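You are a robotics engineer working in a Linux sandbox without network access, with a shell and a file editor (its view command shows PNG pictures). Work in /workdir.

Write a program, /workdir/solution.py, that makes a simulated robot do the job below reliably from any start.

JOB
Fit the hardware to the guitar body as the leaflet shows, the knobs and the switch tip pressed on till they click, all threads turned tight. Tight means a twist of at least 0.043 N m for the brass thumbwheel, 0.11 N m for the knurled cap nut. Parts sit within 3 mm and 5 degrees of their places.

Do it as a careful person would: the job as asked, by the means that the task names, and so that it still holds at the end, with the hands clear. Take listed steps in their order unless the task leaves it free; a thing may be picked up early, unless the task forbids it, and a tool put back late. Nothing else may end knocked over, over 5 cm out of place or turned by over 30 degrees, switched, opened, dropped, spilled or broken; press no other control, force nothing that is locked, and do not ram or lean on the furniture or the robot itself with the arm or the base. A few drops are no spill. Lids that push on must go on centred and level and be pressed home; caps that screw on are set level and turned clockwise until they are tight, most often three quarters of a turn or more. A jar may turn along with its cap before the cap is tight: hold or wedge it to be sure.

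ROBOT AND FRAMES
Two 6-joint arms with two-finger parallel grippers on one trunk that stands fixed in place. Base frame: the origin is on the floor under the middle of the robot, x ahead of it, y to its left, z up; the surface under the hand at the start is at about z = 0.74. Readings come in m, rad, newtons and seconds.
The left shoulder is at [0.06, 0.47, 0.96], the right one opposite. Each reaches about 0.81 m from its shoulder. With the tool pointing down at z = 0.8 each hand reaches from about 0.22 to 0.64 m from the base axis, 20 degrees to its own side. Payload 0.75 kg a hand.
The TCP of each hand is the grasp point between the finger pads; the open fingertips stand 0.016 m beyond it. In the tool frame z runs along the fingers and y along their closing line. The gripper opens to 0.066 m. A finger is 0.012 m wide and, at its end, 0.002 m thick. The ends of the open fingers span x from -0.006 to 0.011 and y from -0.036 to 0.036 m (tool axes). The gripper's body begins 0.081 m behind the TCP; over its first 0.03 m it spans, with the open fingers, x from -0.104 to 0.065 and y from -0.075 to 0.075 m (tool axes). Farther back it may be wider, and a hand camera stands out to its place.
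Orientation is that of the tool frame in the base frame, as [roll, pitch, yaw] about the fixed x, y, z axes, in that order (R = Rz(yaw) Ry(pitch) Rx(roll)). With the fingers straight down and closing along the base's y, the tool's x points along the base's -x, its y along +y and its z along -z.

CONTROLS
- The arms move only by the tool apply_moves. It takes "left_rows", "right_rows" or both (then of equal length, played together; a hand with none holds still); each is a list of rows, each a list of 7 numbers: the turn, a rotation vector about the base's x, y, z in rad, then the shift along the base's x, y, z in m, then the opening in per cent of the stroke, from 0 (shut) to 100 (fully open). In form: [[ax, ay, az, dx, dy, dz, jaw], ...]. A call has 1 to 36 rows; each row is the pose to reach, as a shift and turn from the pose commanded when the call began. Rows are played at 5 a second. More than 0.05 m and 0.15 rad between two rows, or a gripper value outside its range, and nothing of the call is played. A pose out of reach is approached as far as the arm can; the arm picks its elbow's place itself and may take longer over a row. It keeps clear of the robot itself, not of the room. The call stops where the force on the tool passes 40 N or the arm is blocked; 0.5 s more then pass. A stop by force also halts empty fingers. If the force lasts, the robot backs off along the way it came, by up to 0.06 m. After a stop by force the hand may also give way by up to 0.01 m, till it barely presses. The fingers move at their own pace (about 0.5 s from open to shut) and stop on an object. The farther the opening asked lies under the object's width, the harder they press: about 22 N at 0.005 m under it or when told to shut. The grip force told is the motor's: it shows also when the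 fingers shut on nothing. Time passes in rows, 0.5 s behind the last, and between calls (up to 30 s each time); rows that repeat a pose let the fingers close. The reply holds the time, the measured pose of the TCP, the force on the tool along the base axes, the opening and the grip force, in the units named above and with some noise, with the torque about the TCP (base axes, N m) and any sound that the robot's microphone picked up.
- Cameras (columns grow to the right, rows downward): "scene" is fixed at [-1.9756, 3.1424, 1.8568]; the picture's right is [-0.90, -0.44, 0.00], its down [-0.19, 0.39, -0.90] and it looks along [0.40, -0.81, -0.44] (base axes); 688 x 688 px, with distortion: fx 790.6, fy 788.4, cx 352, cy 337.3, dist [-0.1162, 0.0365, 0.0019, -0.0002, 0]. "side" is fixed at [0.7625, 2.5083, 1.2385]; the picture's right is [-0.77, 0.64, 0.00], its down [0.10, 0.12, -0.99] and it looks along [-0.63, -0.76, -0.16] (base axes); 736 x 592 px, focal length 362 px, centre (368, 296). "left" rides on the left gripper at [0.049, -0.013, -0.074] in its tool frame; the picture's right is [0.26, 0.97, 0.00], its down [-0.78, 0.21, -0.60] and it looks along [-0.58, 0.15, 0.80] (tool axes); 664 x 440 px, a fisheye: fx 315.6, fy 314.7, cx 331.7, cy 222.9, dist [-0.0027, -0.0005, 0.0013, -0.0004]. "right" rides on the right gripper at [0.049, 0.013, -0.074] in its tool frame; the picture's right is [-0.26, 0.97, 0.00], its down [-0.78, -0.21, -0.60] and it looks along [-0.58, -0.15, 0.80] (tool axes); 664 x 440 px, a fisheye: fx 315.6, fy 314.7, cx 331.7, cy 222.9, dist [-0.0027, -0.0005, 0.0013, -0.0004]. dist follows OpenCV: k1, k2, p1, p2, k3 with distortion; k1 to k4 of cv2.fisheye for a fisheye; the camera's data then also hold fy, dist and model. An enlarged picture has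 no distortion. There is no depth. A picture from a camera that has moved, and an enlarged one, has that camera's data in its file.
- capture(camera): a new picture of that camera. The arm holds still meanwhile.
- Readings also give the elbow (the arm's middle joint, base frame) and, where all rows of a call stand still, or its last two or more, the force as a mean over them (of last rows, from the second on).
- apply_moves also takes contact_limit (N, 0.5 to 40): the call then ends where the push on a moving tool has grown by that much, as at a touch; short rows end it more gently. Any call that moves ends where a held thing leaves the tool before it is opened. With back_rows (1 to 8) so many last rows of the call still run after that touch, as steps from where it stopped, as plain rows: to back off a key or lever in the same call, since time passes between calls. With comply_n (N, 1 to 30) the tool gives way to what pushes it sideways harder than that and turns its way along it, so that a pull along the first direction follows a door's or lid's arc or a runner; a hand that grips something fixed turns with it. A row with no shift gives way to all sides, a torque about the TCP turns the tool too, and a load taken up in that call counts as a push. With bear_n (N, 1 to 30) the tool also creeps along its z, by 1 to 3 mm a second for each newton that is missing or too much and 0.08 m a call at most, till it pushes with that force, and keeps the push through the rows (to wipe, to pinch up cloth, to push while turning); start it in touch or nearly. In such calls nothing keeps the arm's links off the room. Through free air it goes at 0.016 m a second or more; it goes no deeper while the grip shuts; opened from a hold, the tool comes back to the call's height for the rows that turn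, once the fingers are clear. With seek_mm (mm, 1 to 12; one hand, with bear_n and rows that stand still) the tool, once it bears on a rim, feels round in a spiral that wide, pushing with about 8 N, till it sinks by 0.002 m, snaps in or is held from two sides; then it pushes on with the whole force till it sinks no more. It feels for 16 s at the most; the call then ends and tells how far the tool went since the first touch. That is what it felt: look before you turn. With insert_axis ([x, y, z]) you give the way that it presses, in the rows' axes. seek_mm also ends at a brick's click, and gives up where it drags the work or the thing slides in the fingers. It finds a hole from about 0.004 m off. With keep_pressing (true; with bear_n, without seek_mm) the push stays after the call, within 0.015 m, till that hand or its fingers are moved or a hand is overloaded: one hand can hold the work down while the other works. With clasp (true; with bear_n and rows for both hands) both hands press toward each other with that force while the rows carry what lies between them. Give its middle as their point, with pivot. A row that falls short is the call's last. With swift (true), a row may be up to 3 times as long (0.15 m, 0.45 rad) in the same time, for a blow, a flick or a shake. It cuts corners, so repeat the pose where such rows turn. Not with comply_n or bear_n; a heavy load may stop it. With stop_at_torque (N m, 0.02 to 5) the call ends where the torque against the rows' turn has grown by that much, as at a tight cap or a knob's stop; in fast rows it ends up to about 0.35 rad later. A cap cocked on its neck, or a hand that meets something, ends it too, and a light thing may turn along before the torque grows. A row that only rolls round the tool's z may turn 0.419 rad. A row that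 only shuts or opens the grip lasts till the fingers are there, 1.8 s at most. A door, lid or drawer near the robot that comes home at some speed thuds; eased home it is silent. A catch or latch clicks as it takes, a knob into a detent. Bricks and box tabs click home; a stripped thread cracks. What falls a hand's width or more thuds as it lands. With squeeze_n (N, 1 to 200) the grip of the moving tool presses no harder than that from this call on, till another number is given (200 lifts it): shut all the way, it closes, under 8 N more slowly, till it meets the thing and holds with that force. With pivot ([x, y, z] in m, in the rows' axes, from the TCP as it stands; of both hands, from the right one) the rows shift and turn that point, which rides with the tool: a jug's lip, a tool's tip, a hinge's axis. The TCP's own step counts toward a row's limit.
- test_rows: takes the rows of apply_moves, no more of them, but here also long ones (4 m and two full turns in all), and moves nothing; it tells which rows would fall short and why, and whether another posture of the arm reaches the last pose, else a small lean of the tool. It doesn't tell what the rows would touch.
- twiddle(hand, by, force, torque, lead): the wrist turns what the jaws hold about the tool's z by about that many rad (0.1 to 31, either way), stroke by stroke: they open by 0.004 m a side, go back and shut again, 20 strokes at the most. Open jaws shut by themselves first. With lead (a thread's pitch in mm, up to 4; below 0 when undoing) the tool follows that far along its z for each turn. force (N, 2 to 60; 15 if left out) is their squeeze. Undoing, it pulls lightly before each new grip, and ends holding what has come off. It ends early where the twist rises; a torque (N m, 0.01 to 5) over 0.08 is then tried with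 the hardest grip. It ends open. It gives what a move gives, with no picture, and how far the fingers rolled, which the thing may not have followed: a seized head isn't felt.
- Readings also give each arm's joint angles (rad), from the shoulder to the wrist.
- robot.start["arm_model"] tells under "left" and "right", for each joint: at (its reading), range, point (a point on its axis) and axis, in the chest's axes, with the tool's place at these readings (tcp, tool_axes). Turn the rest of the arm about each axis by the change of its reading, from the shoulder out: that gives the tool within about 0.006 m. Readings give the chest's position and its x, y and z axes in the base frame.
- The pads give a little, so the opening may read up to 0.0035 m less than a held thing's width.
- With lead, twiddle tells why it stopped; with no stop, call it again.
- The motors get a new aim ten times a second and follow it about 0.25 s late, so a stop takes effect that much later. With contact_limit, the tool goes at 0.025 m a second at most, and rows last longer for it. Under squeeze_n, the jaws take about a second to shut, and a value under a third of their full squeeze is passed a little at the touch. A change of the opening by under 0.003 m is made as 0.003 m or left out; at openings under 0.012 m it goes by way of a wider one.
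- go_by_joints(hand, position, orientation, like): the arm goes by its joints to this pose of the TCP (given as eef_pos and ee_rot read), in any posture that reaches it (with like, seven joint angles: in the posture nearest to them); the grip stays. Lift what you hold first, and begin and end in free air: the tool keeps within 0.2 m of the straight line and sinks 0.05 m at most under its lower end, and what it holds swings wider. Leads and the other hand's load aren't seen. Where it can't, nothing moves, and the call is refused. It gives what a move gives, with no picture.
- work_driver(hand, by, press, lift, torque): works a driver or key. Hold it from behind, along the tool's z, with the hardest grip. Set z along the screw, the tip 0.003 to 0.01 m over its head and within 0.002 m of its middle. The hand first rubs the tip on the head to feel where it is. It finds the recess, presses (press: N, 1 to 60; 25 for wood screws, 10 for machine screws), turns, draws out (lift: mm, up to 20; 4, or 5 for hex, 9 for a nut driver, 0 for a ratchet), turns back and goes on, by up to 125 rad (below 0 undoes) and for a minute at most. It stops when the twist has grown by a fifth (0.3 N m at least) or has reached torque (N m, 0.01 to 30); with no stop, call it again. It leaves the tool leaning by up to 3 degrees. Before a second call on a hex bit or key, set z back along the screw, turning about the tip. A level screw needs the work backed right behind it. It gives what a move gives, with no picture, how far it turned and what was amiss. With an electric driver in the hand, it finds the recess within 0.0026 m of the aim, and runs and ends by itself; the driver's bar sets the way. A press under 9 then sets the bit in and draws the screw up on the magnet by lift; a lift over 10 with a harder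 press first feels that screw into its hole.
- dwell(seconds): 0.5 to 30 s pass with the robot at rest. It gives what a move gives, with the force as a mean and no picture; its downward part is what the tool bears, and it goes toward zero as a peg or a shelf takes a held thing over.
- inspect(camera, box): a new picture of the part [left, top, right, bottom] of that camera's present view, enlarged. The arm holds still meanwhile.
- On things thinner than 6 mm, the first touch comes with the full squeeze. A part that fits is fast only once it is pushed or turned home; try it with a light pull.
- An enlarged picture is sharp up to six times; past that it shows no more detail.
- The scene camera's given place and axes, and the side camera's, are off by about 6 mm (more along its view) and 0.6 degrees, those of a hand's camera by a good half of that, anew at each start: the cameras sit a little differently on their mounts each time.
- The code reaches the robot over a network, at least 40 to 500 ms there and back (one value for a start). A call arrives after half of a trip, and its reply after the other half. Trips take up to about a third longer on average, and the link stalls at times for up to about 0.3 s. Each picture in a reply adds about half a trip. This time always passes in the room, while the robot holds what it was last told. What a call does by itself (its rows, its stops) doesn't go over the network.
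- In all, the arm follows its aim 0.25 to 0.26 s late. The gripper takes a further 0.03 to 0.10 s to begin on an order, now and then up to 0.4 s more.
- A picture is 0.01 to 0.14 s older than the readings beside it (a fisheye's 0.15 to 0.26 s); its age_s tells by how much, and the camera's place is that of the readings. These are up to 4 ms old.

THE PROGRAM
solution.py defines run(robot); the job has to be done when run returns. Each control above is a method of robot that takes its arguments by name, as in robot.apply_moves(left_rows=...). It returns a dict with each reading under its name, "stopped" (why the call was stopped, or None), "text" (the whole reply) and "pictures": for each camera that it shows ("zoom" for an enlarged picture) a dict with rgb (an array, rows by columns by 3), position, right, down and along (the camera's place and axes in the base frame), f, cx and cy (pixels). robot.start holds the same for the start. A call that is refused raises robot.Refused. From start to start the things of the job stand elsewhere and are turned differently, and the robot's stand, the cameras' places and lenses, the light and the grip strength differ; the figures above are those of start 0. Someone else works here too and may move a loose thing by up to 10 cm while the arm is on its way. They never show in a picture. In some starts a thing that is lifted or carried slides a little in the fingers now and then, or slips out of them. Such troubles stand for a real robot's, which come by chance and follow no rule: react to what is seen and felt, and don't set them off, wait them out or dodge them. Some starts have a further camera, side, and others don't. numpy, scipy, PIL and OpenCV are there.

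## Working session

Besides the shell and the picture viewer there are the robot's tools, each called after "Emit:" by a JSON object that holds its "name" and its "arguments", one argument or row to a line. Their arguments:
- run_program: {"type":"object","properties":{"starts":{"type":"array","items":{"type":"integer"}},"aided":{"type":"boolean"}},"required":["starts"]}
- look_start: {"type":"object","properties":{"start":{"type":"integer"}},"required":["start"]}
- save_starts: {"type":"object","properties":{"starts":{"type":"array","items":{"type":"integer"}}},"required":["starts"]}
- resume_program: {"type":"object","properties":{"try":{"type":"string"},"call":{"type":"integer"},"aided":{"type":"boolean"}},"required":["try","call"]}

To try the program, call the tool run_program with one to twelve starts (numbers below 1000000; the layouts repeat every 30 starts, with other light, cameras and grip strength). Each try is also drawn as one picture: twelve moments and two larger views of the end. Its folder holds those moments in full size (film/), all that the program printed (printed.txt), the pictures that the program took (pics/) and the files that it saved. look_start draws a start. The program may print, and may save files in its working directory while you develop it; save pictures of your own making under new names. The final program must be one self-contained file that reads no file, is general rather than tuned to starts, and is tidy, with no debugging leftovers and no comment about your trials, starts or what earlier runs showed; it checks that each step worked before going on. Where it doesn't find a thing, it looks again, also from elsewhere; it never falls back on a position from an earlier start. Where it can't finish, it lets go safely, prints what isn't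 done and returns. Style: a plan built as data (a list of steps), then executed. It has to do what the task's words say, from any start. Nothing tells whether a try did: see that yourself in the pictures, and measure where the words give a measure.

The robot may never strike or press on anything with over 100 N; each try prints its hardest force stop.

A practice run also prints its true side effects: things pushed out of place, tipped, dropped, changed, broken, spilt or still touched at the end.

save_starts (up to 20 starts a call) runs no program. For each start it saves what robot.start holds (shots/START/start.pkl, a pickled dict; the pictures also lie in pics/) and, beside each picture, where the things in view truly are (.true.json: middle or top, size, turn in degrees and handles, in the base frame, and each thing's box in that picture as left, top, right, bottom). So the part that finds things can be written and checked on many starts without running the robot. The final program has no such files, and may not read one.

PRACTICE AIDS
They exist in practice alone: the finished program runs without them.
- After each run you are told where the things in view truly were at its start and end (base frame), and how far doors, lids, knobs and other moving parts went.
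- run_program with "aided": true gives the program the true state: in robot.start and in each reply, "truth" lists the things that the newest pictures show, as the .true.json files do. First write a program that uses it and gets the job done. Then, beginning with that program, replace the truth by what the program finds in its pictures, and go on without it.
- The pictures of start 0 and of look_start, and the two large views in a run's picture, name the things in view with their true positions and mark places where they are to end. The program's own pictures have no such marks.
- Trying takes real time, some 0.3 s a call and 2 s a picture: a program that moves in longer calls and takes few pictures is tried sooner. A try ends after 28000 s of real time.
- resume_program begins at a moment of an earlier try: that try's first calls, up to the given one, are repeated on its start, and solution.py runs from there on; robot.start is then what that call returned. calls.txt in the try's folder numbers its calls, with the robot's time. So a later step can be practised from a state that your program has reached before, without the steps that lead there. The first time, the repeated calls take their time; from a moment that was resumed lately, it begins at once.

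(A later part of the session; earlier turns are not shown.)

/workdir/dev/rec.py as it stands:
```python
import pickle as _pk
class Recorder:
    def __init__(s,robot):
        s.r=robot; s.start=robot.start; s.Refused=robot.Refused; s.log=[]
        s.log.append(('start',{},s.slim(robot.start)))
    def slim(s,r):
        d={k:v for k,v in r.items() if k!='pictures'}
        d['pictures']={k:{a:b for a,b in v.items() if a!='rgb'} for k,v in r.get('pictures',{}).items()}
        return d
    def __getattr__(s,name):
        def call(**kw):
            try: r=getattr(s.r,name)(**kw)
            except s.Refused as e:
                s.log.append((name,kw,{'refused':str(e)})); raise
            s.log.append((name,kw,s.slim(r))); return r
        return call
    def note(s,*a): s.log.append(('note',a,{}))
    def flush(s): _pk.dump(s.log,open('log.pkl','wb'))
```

Emit:
{"name": "run_program", "arguments": {
  "starts": [0,2,3,4,5,7,8,21,26,29],
  "aided": true
}}

```text
start 0: the program ran to its end; ended at 1365 s after 791 calls; force stops 0; side effects: none; picture: runs/019_start0/film.png
truly, at the start (base frame, m): cream pickup middle [0.628, 0.224, 0.753], turned -101.0 degrees; black pickup middle [0.517, 0.315, 0.753], turned -168.0 degrees; bridge middle [0.338, 0.093, 0.747], turned -95.0 degrees; stop tailpiece middle [0.641, 0.348, 0.747], turned -99.0 degrees; brass thumbwheel middle [0.493, -0.351, 0.759], turned 71.0 degrees; brass thumbwheel middle [0.478, -0.393, 0.759], turned 71.0 degrees; knurled cap nut middle [0.504, -0.31, 0.747], turned 20.0 degrees; knurled cap nut middle [0.413, -0.457, 0.747], turned 167.0 degrees; control knob middle [0.345, -0.047, 0.748], turned -85.0 degrees; control knob middle [0.268, -0.365, 0.748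], turned 123.0 degrees; switch tip middle [0.383, -0.33, 0.748], turned -128.0 degrees; peg board middle [0.507, -0.403, 0.75], turned -109.0 degrees; guitar body middle [0.568, -0.064, 0.773], turned -90.0 degrees
truly, at the end (base frame, m): cream pickup middle [0.452, 0.045, 0.781], turned -127.0 degrees; black pickup middle [0.402, -0.021, 0.781], turned -127.0 degrees; bridge middle [0.373, -0.06, 0.797], turned -127.0 degrees; stop tailpiece middle [0.346, -0.097, 0.794], turned -128.0 degrees; brass thumbwheel middle [0.402, -0.083, 0.787], turned 102.0 degrees; brass thumbwheel middle [0.343, -0.038, 0.787], turned 104.0 degrees; knurled cap nut middle [0.378, -0.122, 0.805], turned 165.0 degrees; knurled cap nut middle [0.312, -0.073, 0.805], turned 10.0 degrees; control knob middle [0.385, -0.395, 0.748], turned -164.0 degrees; control knob middle [0.284, 0.001, 0.794], turned 169.0 degrees; pole piece middle [0.225, 0.623, 0.758], turned 90.0 degrees; peg board middle [0.506, -0.404, 0.75], turned -108.0 degrees; pole piece middle [0.225, 0.651, 0.758], turned 90.0 degrees; wound coil middle [0.31, 0.655, 0.747], turned -86.0 degrees; drilled block middle [0.225, 0.665, 0.747], turned -90.0 degrees; pickup cover middle [0.4, 0.65, 0.752], turned -93.0 degrees
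bring the guitar body within reach: the bridge can't be moved; knob onto the second shaft: the knob sits badly in the fingers; knob onto the second shaft: the knob sits badly in the fingers; knob onto the second shaft: the knob sits badly in the fingers; knob onto the second shaft: the knob sits bad | left 2 | cpu 119 rss 231

start 2: the program ran to its end; ended at 750 s after 448 calls; force stops 0; side effects: none; picture: runs/019_start2/film.png
truly, at the start (base frame, m): cream pickup middle [0.556, 0.294, 0.753], turned 72.0 degrees; black pickup middle [0.411, 0.407, 0.753], turned 43.0 degrees; bridge middle [0.609, 0.378, 0.747], turned -112.0 degrees; stop tailpiece middle [0.704, 0.432, 0.747], turned -28.0 degrees; brass thumbwheel middle [0.462, -0.292, 0.759], turned 96.0 degrees; brass thumbwheel middle [0.467, -0.337, 0.759], turned 96.0 degrees; knurled cap nut middle [0.439, -0.408, 0.749], turned -86.0 degrees; knurled cap nut middle [0.683, -0.329, 0.747], turned 115.0 degrees; control knob middle [0.461, -0.506, 0.748], turned -10.0 degrees; control knob middle [0.617, -0.252, 0.748], turned 91.0 degrees; switch tip middle [0.634, -0.431, 0.748], turned 148.0 degrees; peg board middle [0.497, -0.333, 0.75], turned -84.0 degrees; guitar body middle [0.568, -0.014, 0.773], turned -90.0 degrees
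truly, at the end (base frame, m): cream pickup middle [0.556, 0.294, 0.753], turned 72.0 degrees; black pickup middle [0.411, 0.407, 0.753], turned 43.0 degrees; bridge middle [0.37, -0.059, 0.797], turned -123.0 degrees; stop tailpiece middle [0.345, -0.097, 0.794], turned -123.0 degrees; brass thumbwheel middle [0.401, -0.078, 0.787], turned 122.0 degrees; brass thumbwheel middle [0.339, -0.038, 0.787], turned 88.0 degrees; knurled cap nut middle [0.439, -0.408, 0.749], turned -86.0 degrees; knurled cap nut middle [0.683, -0.329, 0.747], turned 115.0 degrees; control knob middle [0.461, -0.506, 0.748], turned -10.0 degrees; control knob middle [0.384, -0.377, 0.748], turned 32.0 degrees; switch tip middle [0.634, -0.431, 0.748], turned 148.0 degrees; peg board middle [0.496, -0.333, 0.75], turned -83.0 degrees; pole piece middle [0.225, 0.673, 0.758], turned 90.0 degrees; pole piece middle [0.225, 0.701, 0.758], turned 90.0 degrees; wound coil middle [0.31, 0.705, 0.747], turned -86.0 degrees; pickup cover middle [0.4, 0.7, 0.752], turned -93.0 degrees
cap nut onto the near stud: the right hand can't follow a way; cap nut onto the near stud: the right hand can't follow a way; cap nut onto the near stud: the right hand can't follow a way; cap nut onto the near stud: the right hand can't follow a way | left 7 | cpu 141 rss 245

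start 3: the program ran to its end; ended at 1536 s after 973 calls; force stops 0; side effects: none; picture: runs/019_start3/film.png
truly, at the start (base frame, m): cream pickup middle [0.317, 0.316, 0.753], turned 6.0 degrees; black pickup middle [0.48, 0.377, 0.753], turned -27.0 degrees; bridge middle [0.715, 0.301, 0.747], turned 69.0 degrees; stop tailpiece middle [0.596, 0.29, 0.747], turned 64.0 degrees; brass thumbwheel middle [0.457, -0.285, 0.759], turned 92.0 degrees; brass thumbwheel middle [0.459, -0.33, 0.759], turned 92.0 degrees; knurled cap nut middle [0.569, -0.453, 0.747], turned -107.0 degrees; knurled cap nut middle [0.378, -0.395, 0.747], turned -8.0 degrees; control knob middle [0.337, -0.273, 0.748], turned 95.0 degrees; control knob middle [0.751, -0.282, 0.748], turned -81.0 degrees; switch tip middle [0.572, -0.318, 0.748], turned -158.0 degrees; guitar body middle [0.568, -0.014, 0.773], turned -90.0 degrees; peg board middle [0.489, -0.328, 0.75], turned -88.0 degrees
truly, at the end (base frame, m): cream pickup middle [0.44, 0.047, 0.781], turned 56.0 degrees; black pickup middle [0.392, -0.022, 0.781], turned -125.0 degrees; bridge middle [0.366, -0.062, 0.797], turned 55.0 degrees; stop tailpiece middle [0.339, -0.1, 0.794], turned 55.0 degrees; brass thumbwheel middle [0.396, -0.083, 0.787], turned 83.0 degrees; brass thumbwheel middle [0.335, -0.041, 0.787], turned 93.0 degrees; knurled cap nut middle [0.373, -0.123, 0.805], turned 81.0 degrees; knurled cap nut middle [0.305, -0.077, 0.805], turned -180.0 degrees; control knob middle [0.274, -0.004, 0.794], turned 130.0 degrees; control knob middle [0.378, -0.405, 0.748], turned 49.0 degrees; peg board middle [0.488, -0.328, 0.75], turned -88.0 degrees; pole piece middle [0.225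, 0.673, 0.758], turned 90.0 degrees; pole piece middle [0.225, 0.701, 0.758], turned 90.0 degrees; wound coil middle [0.31, 0.705, 0.747], turned -86.0 degrees; drilled block middle [0.225, 0.715, 0.747], turned -90.0 degrees; pickup cover middle [0.4, 0.7, 0.752], turned -93.0 degrees
knob onto the second shaft: the knob can't be picked up; knob onto the second shaft: the knob can't be picked up; knob onto the second shaft: the knob can't be picked up; knob onto the second shaft: the knob can't be picked up | left 2 | cpu 228 rss 231

start 4: the program ran to its end; ended at 1551 s after 1012 calls; force stops 0; side effects: none; picture: runs/019_start4/film.png
truly, at the start (base frame, m): cream pickup middle [0.643, 0.292, 0.753], turned -70.0 degrees; black pickup middle [0.356, 0.238, 0.753], turned -128.0 degrees; bridge middle [0.556, 0.292, 0.747], turned 8.0 degrees; stop tailpiece middle [0.446, 0.441, 0.747], turned -109.0 degrees; brass thumbwheel middle [0.462, -0.293, 0.759], turned 94.0 degrees; brass thumbwheel middle [0.465, -0.338, 0.759], turned 94.0 degrees; knurled cap nut middle [0.7, -0.304, 0.747], turned 35.0 degrees; knurled cap nut middle [0.54, -0.395, 0.757], turned 7.0 degrees; control knob middle [0.39, -0.434, 0.748], turned -133.0 degrees; control knob middle [0.551, -0.465, 0.748], turned -1.0 degrees; switch tip middle [0.604, -0.398, 0.748], turned 70.0 degrees; guitar body middle [0.568, -0.014, 0.773], turned -90.0 degrees; peg board middle [0.495, -0.336, 0.75], turned -86.0 degrees
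truly, at the end (base frame, m): cream pickup middle [0.425, 0.05, 0.781], turned -127.0 degrees; black pickup middle [0.375, -0.016, 0.781], turned -127.0 degrees; bridge middle [0.347, -0.056, 0.797], turned 53.0 degrees; stop tailpiece middle [0.319, -0.093, 0.794], turned -127.0 degrees; brass thumbwheel middle [0.376, -0.078, 0.787], turned 109.0 degrees; brass thumbwheel middle [0.316, -0.033, 0.787], turned 145.0 degrees; knurled cap nut middle [0.351, -0.117, 0.805], turned -144.0 degrees; knurled cap nut middle [0.286, -0.068, 0.805], turned -120.0 degrees; control knob middle [0.257, 0.006, 0.794], turned -140.0 degrees; control knob middle [0.383, -0.397, 0.748], turned -105.0 degrees; switch tip middle [0.604, -0.398, 0.748], turned 70.0 degrees; peg board middle [0.494, -0.337, 0.75], turned -86.0 degrees; pole piece middle [0.225, 0.673, 0.758], turned 90.0 degrees; pole piece middle [0.225, 0.701, 0.758], turned 90.0 degrees; wound coil middle [0.31, 0.705, 0.747], turned -86.0 degrees; drilled block middle [0.225, 0.715, 0.747], turned -90.0 degrees
knob onto the second shaft: the knob can't be picked up; knob onto the second shaft: the knob can't be picked up; knob onto the second shaft: the knob can't be picked up; knob onto the second shaft: the knob can't be picked up | left 2 | cpu 248 rss 231

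start 5: the program ran to its end; ended at 1815 s after 1066 calls; force stops 0; side effects: none; picture: runs/019_start5/film.png
truly, at the start (base frame, m): cream pickup middle [0.544, 0.28, 0.753], turned -69.0 degrees; black pickup middle [0.333, 0.08, 0.753], turned -26.0 degrees; bridge middle [0.453, 0.379, 0.747], turned 87.0 degrees; stop tailpiece middle [0.703, 0.252, 0.747], turned -110.0 degrees; brass thumbwheel middle [0.488, -0.408, 0.759], turned 99.0 degrees; brass thumbwheel middle [0.495, -0.453, 0.759], turned 99.0 degrees; knurled cap nut middle [0.359, -0.097, 0.747], turned -34.0 degrees; knurled cap nut middle [0.675, -0.388, 0.747], turned 130.0 degrees; control knob middle [0.63, -0.464, 0.748], turned 149.0 degrees; control knob middle [0.303, -0.378, 0.748], turned -167.0 degrees; switch tip middle [0.39, -0.3, 0.748], turned -167.0 degrees; guitar body middle [0.568, -0.064, 0.773], turned -90.0 degrees; peg board middle [0.524, -0.448, 0.75], turned -81.0 degrees
truly, at the end (base frame, m): cream pickup middle [0.441, 0.034, 0.781], turned -129.0 degrees; black pickup middle [0.388, -0.032, 0.781], turned -129.0 degrees; bridge middle [0.359, -0.07, 0.797], turned 51.0 degrees; stop tailpiece middle [0.33, -0.106, 0.794], turned -129.0 degrees; brass thumbwheel middle [0.33, -0.047, 0.787], turned 93.0 degrees; brass thumbwheel middle [0.387, -0.093, 0.787], turned 142.0 degrees; knurled cap nut middle [0.298, -0.08, 0.805], turned 116.0 degrees; knurled cap nut middle [0.362, -0.131, 0.805], turned -30.0 degrees; control knob middle [0.401, -0.403, 0.748], turned 15.0 degrees; control knob middle [0.272, -0.005, 0.794], turned -102.0 degrees; switch tip middle [0.39, -0.3, 0.748], turned -167.0 degrees; pole piece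 middle [0.225, 0.623, 0.758], turned 90.0 degrees; pole piece middle [0.225, 0.651, 0.758], turned 90.0 degrees; peg board middle [0.523, -0.448, 0.75], turned -81.0 degrees; wound coil middle [0.31, 0.655, 0.747], turned -86.0 degrees; drilled block middle [0.225, 0.665, 0.747], turned -90.0 degrees
knob onto the second shaft: the knob can't be picked up; knob onto the second shaft: the knob can't be picked up; knob onto the second shaft: the knob can't be picked up; knob onto the second shaft: the knob can't be picked up | left 2 | cpu 240 rss 234

start 7: the program ran to its end; ended at 1012 s after 631 calls; force stops 0; side effects: none; picture: runs/019_start7/film.png
truly, at the start (base frame, m): cream pickup middle [0.416, 0.196, 0.753], turned -3.0 degrees; black pickup middle [0.551, 0.209, 0.753], turned -163.0 degrees; bridge middle [0.415, 0.336, 0.747], turned -168.0 degrees; stop tailpiece middle [0.629, 0.237, 0.747], turned -18.0 degrees; brass thumbwheel middle [0.6, -0.403, 0.759], turned 102.0 degrees; brass thumbwheel middle [0.61, -0.447, 0.759], turned 102.0 degrees; knurled cap nut middle [0.5, -0.295, 0.747], turned -111.0 degrees; knurled cap nut middle [0.622, -0.327, 0.747], turned -88.0 degrees; control knob middle [0.375, -0.315, 0.748], turned 155.0 degrees; control knob middle [0.412, -0.256, 0.748], turned 67.0 degrees; switch tip middle [0.543, -0.439, 0.745], turned -45.0 degrees
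truly, at the end (base frame, m): cream pickup middle [0.45, 0.019, 0.781], turned -135.0 degrees; black pickup middle [0.427, 0.397, 0.753], turned -101.0 degrees; bridge middle [0.356, -0.074, 0.797], turned -135.0 degrees; stop tailpiece middle [0.323, -0.106, 0.794], turned 45.0 degrees; brass thumbwheel middle [0.33, -0.047, 0.787], turned 108.0 degrees; brass thumbwheel middle [0.382, -0.099, 0.787], turned 145.0 degrees; knurled cap nut middle [0.295, -0.077, 0.805], turned 61.0 degrees; knurled cap nut middle [0.352, -0.135, 0.805], turned 85.0 degrees; control knob middle [0.375, -0.315, 0.748], turned 155.0 degrees; control knob middle [0.423, -0.403, 0.748], turned 48.0 degrees; switch tip middle [0.543, -0.439, 0.745], turned -45.0 degrees; pole piece middle [0.275, 0.623, 0.758], turned 90.0 degrees; pole piece middle [0.275, 0.651, 0.758], turned 90.0 degrees; drilled block middle [0.275, 0.665, 0.747], turned -90.0 degrees; wound coil middle [0.36, 0.655, 0.747], turned -86.0 degrees; pickup cover middle [0.45, 0.65, 0.752], turned -93.0 degrees
black pickup into the bridge cavity: the guitar body is not where it was; black pickup into the bridge cavity: the guitar body is not where it was; black pickup into the bridge cavity: the guitar body is not where it was; black pickup into the bridge cavity: the guitar body is not where it was | left 4 | cpu 138 rss 235

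start 8: the program ran to its end; ended at 1239 s after 752 calls; force stops 0; side effects: none; picture: runs/019_start8/film.png
truly, at the start (base frame, m): cream pickup middle [0.537, 0.255, 0.753], turned -48.0 degrees; black pickup middle [0.479, 0.46, 0.753], turned 166.0 degrees; bridge middle [0.309, 0.16, 0.747], turned -89.0 degrees; stop tailpiece middle [0.729, 0.357, 0.747], turned -168.0 degrees; brass thumbwheel middle [0.465, -0.308, 0.759], turned 103.0 degrees; brass thumbwheel middle [0.474, -0.352, 0.759], turned 103.0 degrees; knurled cap nut middle [0.457, -0.456, 0.747], turned -156.0 degrees; knurled cap nut middle [0.427, -0.345, 0.749], turned 122.0 degrees; control knob middle [0.389, -0.221, 0.748], turned -113.0 degrees; control knob middle [0.697, -0.321, 0.748], turned -12.0 degrees; guitar body middle [0.568, -0.014, 0.773], turned -90.0 degrees; peg board middle [0.504, -0.345, 0.75], turned -77.0 degrees
truly, at the end (base frame, m): cream pickup middle [0.435, 0.042, 0.781], turned -124.0 degrees; black pickup middle [0.387, -0.027, 0.781], turned 56.0 degrees; bridge middle [0.36, -0.067, 0.797], turned -125.0 degrees; stop tailpiece middle [0.333, -0.104, 0.794], turned -125.0 degrees; brass thumbwheel middle [0.39, -0.087, 0.787], turned 143.0 degrees; brass thumbwheel middle [0.329, -0.045, 0.787], turned 145.0 degrees; knurled cap nut middle [0.3, -0.081, 0.805], turned 51.0 degrees; knurled cap nut middle [0.367, -0.127, 0.805], turned -165.0 degrees; control knob middle [0.268, -0.008, 0.794], turned -80.0 degrees; control knob middle [0.242, -0.068, 0.794], turned 149.0 degrees; switch tip middle [0.32, 0.032, 0.804], turned -82.0 degrees; peg board middle [0.502, -0.346, 0.75], turned -77.0 degrees; pole piece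 middle [0.225, 0.673, 0.758], turned 90.0 degrees; pole piece middle [0.225, 0.701, 0.758], turned 90.0 degrees; wound coil middle [0.31, 0.705, 0.747], turned -86.0 degrees; pickup cover middle [0.4, 0.7, 0.752], turned -93.0 degrees
tailpiece onto the studs: the tailpiece slipped out of the fingers; cap nut onto the near stud: the cap nut slipped out of the fingers; cream pickup into the neck cavity: the cream pickup is not home | left 0 | cpu 143 rss 231

start 21: the program ran to its end; ended at 235 s after 65 calls; force stops 0; side effects: none; picture: runs/019_start21/film.png
truly, at the start (base frame, m): cream pickup middle [0.583, 0.178, 0.753], turned -91.0 degrees; black pickup middle [0.385, 0.19, 0.753], turned 173.0 degrees; bridge middle [0.615, 0.278, 0.747], turned 92.0 degrees; stop tailpiece middle [0.594, 0.363, 0.747], turned 38.0 degrees; brass thumbwheel middle [0.492, -0.368, 0.759], turned 90.0 degrees; brass thumbwheel middle [0.492, -0.413, 0.759], turned 90.0 degrees; knurled cap nut middle [0.48, -0.498, 0.749], turned -84.0 degrees; knurled cap nut middle [0.539, -0.367, 0.76], turned 128.0 degrees; control knob middle [0.361, -0.178, 0.748], turned 98.0 degrees; control knob middle [0.638, -0.305, 0.748], turned 41.0 degrees; switch tip middle [0.615, -0.358, 0.748], turned 160.0 degrees; peg board middle [0.522, -0.413, 0.75], turned -90.0 degrees; guitar body middle [0.618, -0.064, 0.773], turned -90.0 degrees
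truly, at the end (base frame, m): cream pickup middle [0.583, 0.178, 0.753], turned -91.0 degrees; black pickup middle [0.385, 0.19, 0.753], turned 173.0 degrees; bridge middle [0.615, 0.278, 0.747], turned 92.0 degrees; stop tailpiece middle [0.594, 0.363, 0.747], turned 38.0 degrees; brass thumbwheel middle [0.492, -0.368, 0.759], turned 90.0 degrees; brass thumbwheel middle [0.492, -0.413, 0.759], turned 90.0 degrees; knurled cap nut middle [0.48, -0.498, 0.749], turned -84.0 degrees; knurled cap nut middle [0.539, -0.367, 0.76], turned 128.0 degrees; control knob middle [0.361, -0.178, 0.748], turned 98.0 degrees; control knob middle [0.638, -0.305, 0.748], turned 41.0 degrees; switch tip middle [0.615, -0.358, 0.748], turned 160.0 degrees; pole piece middle [0.275, 0.623, 0.758], turned 90.0 degrees; pole piece middle [0.275, 0.651, 0.758], turned 90.0 degrees; peg board middle [0.522, -0.413, 0.75], turned -90.0 degrees; drilled block middle [0.275, 0.665, 0.747], turned -90.0 degrees; wound coil middle [0.36, 0.655, 0.747], turned -86.0 degrees
look over the table: the guitar body can't be found; look over the table: the guitar body can't be found; look over the table: the guitar body can't be found; look over the table: the guitar body can't be found | left 13 | cpu 164 rss 173

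start 26: the program ran to its end; ended at 1234 s after 677 calls; force stops 0; side effects: none; picture: runs/019_start26/film.png
truly, at the start (base frame, m): cream pickup middle [0.415, 0.29, 0.753], turned -55.0 degrees; black pickup middle [0.323, 0.291, 0.753], turned -170.0 degrees; bridge middle [0.732, 0.308, 0.747], turned -24.0 degrees; stop tailpiece middle [0.593, 0.336, 0.747], turned -2.0 degrees; brass thumbwheel middle [0.471, -0.287, 0.759], turned 77.0 degrees; brass thumbwheel middle [0.461, -0.331, 0.759], turned 77.0 degrees; knurled cap nut middle [0.371, -0.371, 0.747], turned 179.0 degrees; knurled cap nut middle [0.66, -0.38, 0.747], turned -46.0 degrees; control knob middle [0.718, -0.462, 0.748], turned -14.0 degrees; control knob middle [0.484, -0.527, 0.748], turned -175.0 degrees; switch tip middle [0.639, -0.356, 0.748], turned -116.0 degrees; peg board middle [0.49, -0.338, 0.75], turned -103.0 degrees; guitar body middle [0.568, -0.014, 0.773], turned -90.0 degrees
truly, at the end (base frame, m): cream pickup middle [0.436, 0.041, 0.781], turned -125.0 degrees; black pickup middle [0.388, -0.028, 0.781], turned -124.0 degrees; bridge middle [0.361, -0.068, 0.797], turned -125.0 degrees; stop tailpiece middle [0.335, -0.106, 0.794], turned -125.0 degrees; brass thumbwheel middle [0.391, -0.089, 0.787], turned 34.0 degrees; brass thumbwheel middle [0.331, -0.047, 0.787], turned 117.0 degrees; knurled cap nut middle [0.301, -0.083, 0.805], turned 8.0 degrees; knurled cap nut middle [0.369, -0.129, 0.805], turned 155.0 degrees; control knob middle [0.243, -0.07, 0.794], turned 162.0 degrees; control knob middle [0.27, -0.01, 0.794], turned -99.0 degrees; switch tip middle [0.322, 0.03, 0.805], turned -63.0 degrees; peg board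 middle [0.489, -0.338, 0.75], turned -103.0 degrees; pole piece middle [0.225, 0.673, 0.758], turned 90.0 degrees; pole piece middle [0.225, 0.701, 0.758], turned 90.0 degrees; wound coil middle [0.31, 0.705, 0.747], turned -86.0 degrees; pickup cover middle [0.4, 0.7, 0.752], turned -93.0 degrees
cap nut onto the far stud: the cap nut sits badly in the fingers | left 0 | cpu 110 rss 233

start 29: the program ran to its end; ended at 1681 s after 1059 calls; force stops 0; side effects: none; picture: runs/019_start29/film.png
truly, at the start (base frame, m): cream pickup middle [0.498, 0.28, 0.753], turned -46.0 degrees; black pickup middle [0.607, 0.285, 0.753], turned 95.0 degrees; bridge middle [0.655, 0.36, 0.747], turned -77.0 degrees; stop tailpiece middle [0.772, 0.351, 0.747], turned -162.0 degrees; brass thumbwheel middle [0.467, -0.325, 0.759], turned 101.0 degrees; brass thumbwheel middle [0.475, -0.37, 0.759], turned 101.0 degrees; knurled cap nut middle [0.366, -0.199, 0.747], turned -101.0 degrees; knurled cap nut middle [0.406, -0.426, 0.747], turned 103.0 degrees; control knob middle [0.509, -0.252, 0.748], turned -65.0 degrees; control knob middle [0.32, -0.246, 0.748], turned 41.0 degrees; switch tip middle [0.601, -0.414, 0.748], turned -151.0 degrees; peg board middle [0.505, -0.364, 0.75], turned -79.0 degrees; guitar body middle [0.568, -0.014, 0.773], turned -90.0 degrees
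truly, at the end (base frame, m): cream pickup middle [0.436, 0.043, 0.781], turned -125.0 degrees; black pickup middle [0.387, -0.025, 0.781], turned 55.0 degrees; bridge middle [0.36, -0.065, 0.797], turned -126.0 degrees; stop tailpiece middle [0.333, -0.103, 0.794], turned -126.0 degrees; brass thumbwheel middle [0.39, -0.086, 0.787], turned 128.0 degrees; brass thumbwheel middle [0.329, -0.043, 0.787], turned 95.0 degrees; knurled cap nut middle [0.3, -0.079, 0.805], turned 45.0 degrees; knurled cap nut middle [0.366, -0.126, 0.805], turned -62.0 degrees; control knob middle [0.269, -0.006, 0.794], turned -19.0 degrees; control knob middle [0.392, -0.401, 0.748], turned -113.0 degrees; switch tip middle [0.601, -0.414, 0.748], turned -151.0 degrees; peg board middle [0.504, -0.364, 0.75], turned -79.0 degrees; wound coil middle [0.31, 0.705, 0.747], turned -86.0 degrees; drilled block middle [0.225, 0.715, 0.747], turned -90.0 degrees; pickup cover middle [0.4, 0.7, 0.752], turned -93.0 degrees
knob onto the second shaft: the knob can't be picked up; knob onto the second shaft: the knob can't be picked up; knob onto the second shaft: the knob can't be picked up; knob onto the second shaft: the knob can't be picked up | left 2 | cpu 249 rss 230
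```

```bash
cd /workdir; for f in $(grep -l ' OT ' runs/019*/out.txt); do echo $f; grep ' OT ' $f | sed -E "s/^ *[0-9.]+ #[0-9]+ +OT //; s/truth .*'centre': \[[^,]*, [^,]*, ([^]]*)\].*'yaw': ([-0-9.]*),.*/<z\1 yaw \2>/; s/cmd ([0-9.]*) at ([-0-9.]*) Tz ([-0-9.]*) F.* w ([0-9.]*) *(.*)/\1:\3\5/" | tr '\n' ' '; echo; done; grep -h heard runs/019*/out.txt | sed 's/.*heard/heard/' | sort | uniq -c
```

```text
runs/019_start0/out.txt
<z0.787 yaw 101.0> 0.04:0.260 0.08:0.280 0.12:0.230 <z0.787 yaw 101.0> 0.16:0.250 0.20:0.170 0.24:0.170 <z0.787 yaw 101.0> 0.28:0.160 0.32:0.140 0.36:0.150 <z0.787 yaw 101.0> 0.40:0.060 0.44:0.100 0.48:0.070 <z0.787 yaw 101.0> 0.63:0.170 0.78:0.300 0.93:0.240 <z0.787 yaw 101.0> 1.08:0.060 1.23:0.220 1.38:0.290 <z0.787 yaw 101.0> 1.53:0.010stopped in row 3 (right hand): the held thing left the tool; the commanded pose is now the measured one  1.68:0.070 1.83:0.040 <z0.787 yaw 104.0> 1.98:0.080 2.13:0.050 2.28:0.050 <z0.787 yaw 104.0> 2.43:0.010 2.58:0.010 <z0.787 yaw 102.0> <z0.805 yaw 166.0> 0.04:0.110 0.08:0.060 0.12:0.020 <z0.805 yaw 166.0> 0.16:0.090 0.20:0.040 0.24:0.120 <z0.805 yaw 166.0> 0.28:0.170 0.32:0.200 0.36:0.160 <z0.805 yaw 165.0> 0.40:0.210 0.44:0.240 0.48:0.190 <z0.805 yaw 165.0> 0.63:0.120 0.78:0.140 0.93:0.060 <z0.805 yaw 164.0> 1.08:0.170 1.23:0.100 1.38:0.060 <z0.805 yaw 164.0> 1.53:0.090 1.68:0.120 1.83:0.030stopped in row 3 (right hand): the held thing left the tool; the commanded pose is now the measured one  <z0.805 yaw 165.0> 1.98:0.050 2.13:0.070 2.28:0.020 <z0.805 yaw 165.0> 2.43:0.040 2.58:0.000 <z0.805 yaw 165.0> 
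runs/019_start2/out.txt
<z0.787 yaw 111.0> 0.04:0.080 0.08:0.080 0.12:0.100 <z0.787 yaw 109.0> 0.16:-0.050 0.20:-0.010 0.24:0.060 <z0.787 yaw 110.0> 0.28:0.130 0.32:0.130 0.36:0.250 <z0.787 yaw 109.0> 0.40:0.310 0.44:0.400 0.48:0.380 <z0.787 yaw 109.0> 0.63:0.280 0.78:0.100 0.93:0.200 <z0.787 yaw 109.0> 1.08:0.100 1.23:-0.010stopped in row 3 (right hand): the held thing left the tool; the commanded pose is now the measured one  1.38:0.040 <z0.787 yaw 122.0> 1.53:0.030 1.68:0.070 1.83:0.030 <z0.787 yaw 122.0> 1.98:0.040 2.13:0.050 2.28:0.010 <z0.787 yaw 122.0> 2.43:0.030 2.58:-0.030 <z0.787 yaw 122.0> 
     11 heard: snap
```

```bash
cd /workdir; ls; wc -l src/*.py; cat mk.sh; cat lg.sh; ls runs | tail -30
```

```text
__pycache__
ba0.pkl
ba0.py
ba1.pkl
ba1.py
dev
fing.pkl
fing.py
fing2.py
fing3.py
layouts.pkl
lg.sh
mk.sh
mont.py
outl.py
pics
pics1.pkl
pics2.pkl
runs
scenes.pkl
shots
solution.py
src
start0
summ.py
summ2.py
t1.pkl
t1.py
t10.py
t11.py
t12.py
t13.py
t14.py
t15.py
t16.py
t17.py
t18.py
t19.py
t2.py
t20.py
t21.py
t22.py
t23.py
t24.py
t25.py
t3.py
t4.py
t5.py
t6.py
t7.py
t8.py
t9.py
top.npy
  110 src/00_head.py
  268 src/10_picture.py
   63 src/20_hand.py
  109 src/30_guitar.py
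  140 src/35_parts.py
   31 src/36_colour.py
   99 src/37_recognise.py
   46 src/40_kin.py
  232 src/50_arm.py
  112 src/55_chart.py
   68 src/60_world.py
   85 src/65_scene.py
  161 src/70_grasp.py
  251 src/80_job.py
  326 src/85_steps.py
   94 src/90_plan.py
 2195 total
#!/bin/sh
# ./mk.sh final | ./mk.sh [steps list] [state file]
cd /workdir
if [ "$1" = final ]; then cat src/*.py > solution.py; else
cat src/*.py dev/rec.py dev/full.py > solution.py
echo "STEPS=[$1]; RESUME='$2'.split()" >> solution.py; fi
python3 -m py_compile solution.py
#!/bin/sh
# lg.sh run from to  (call numbers)
awk -v a=$2 -v b=$3 '{n=substr($2,2)+0; if($2~/^#/ && n>=a && n<=b) print; else if($2!~/^#/) print}' /workdir/runs/$1/out.txt | grep -v -e 'grip [0-9][0-9] ' -e 'look_in_hand>' -e 'line_up>' -e 'fetch>' -e 'pick True' -e 'roll to -2.80' | sed 's/ T \[[^]]*\] w [0-9.]*  $//; s/stopped in row.*torque grew.*/TQ/; s/^ *[0-9.]* #/#/; s/  */ /g; s/; the commanded pose.*//' | cut -c1-${4:-220}
014_start34
014_start4
014_start64
014_start94
015_start124
015_start154
015_start184
015_start34
015_start4
015_start64
015_start94
016_start32
016_start37
016_start38
016_start40
016_start47
016_start51
016_start54
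017_start1
018_start1
019_start0
019_start2
019_start21
019_start26
019_start29
019_start3
019_start4
019_start5
019_start7
019_start8
```

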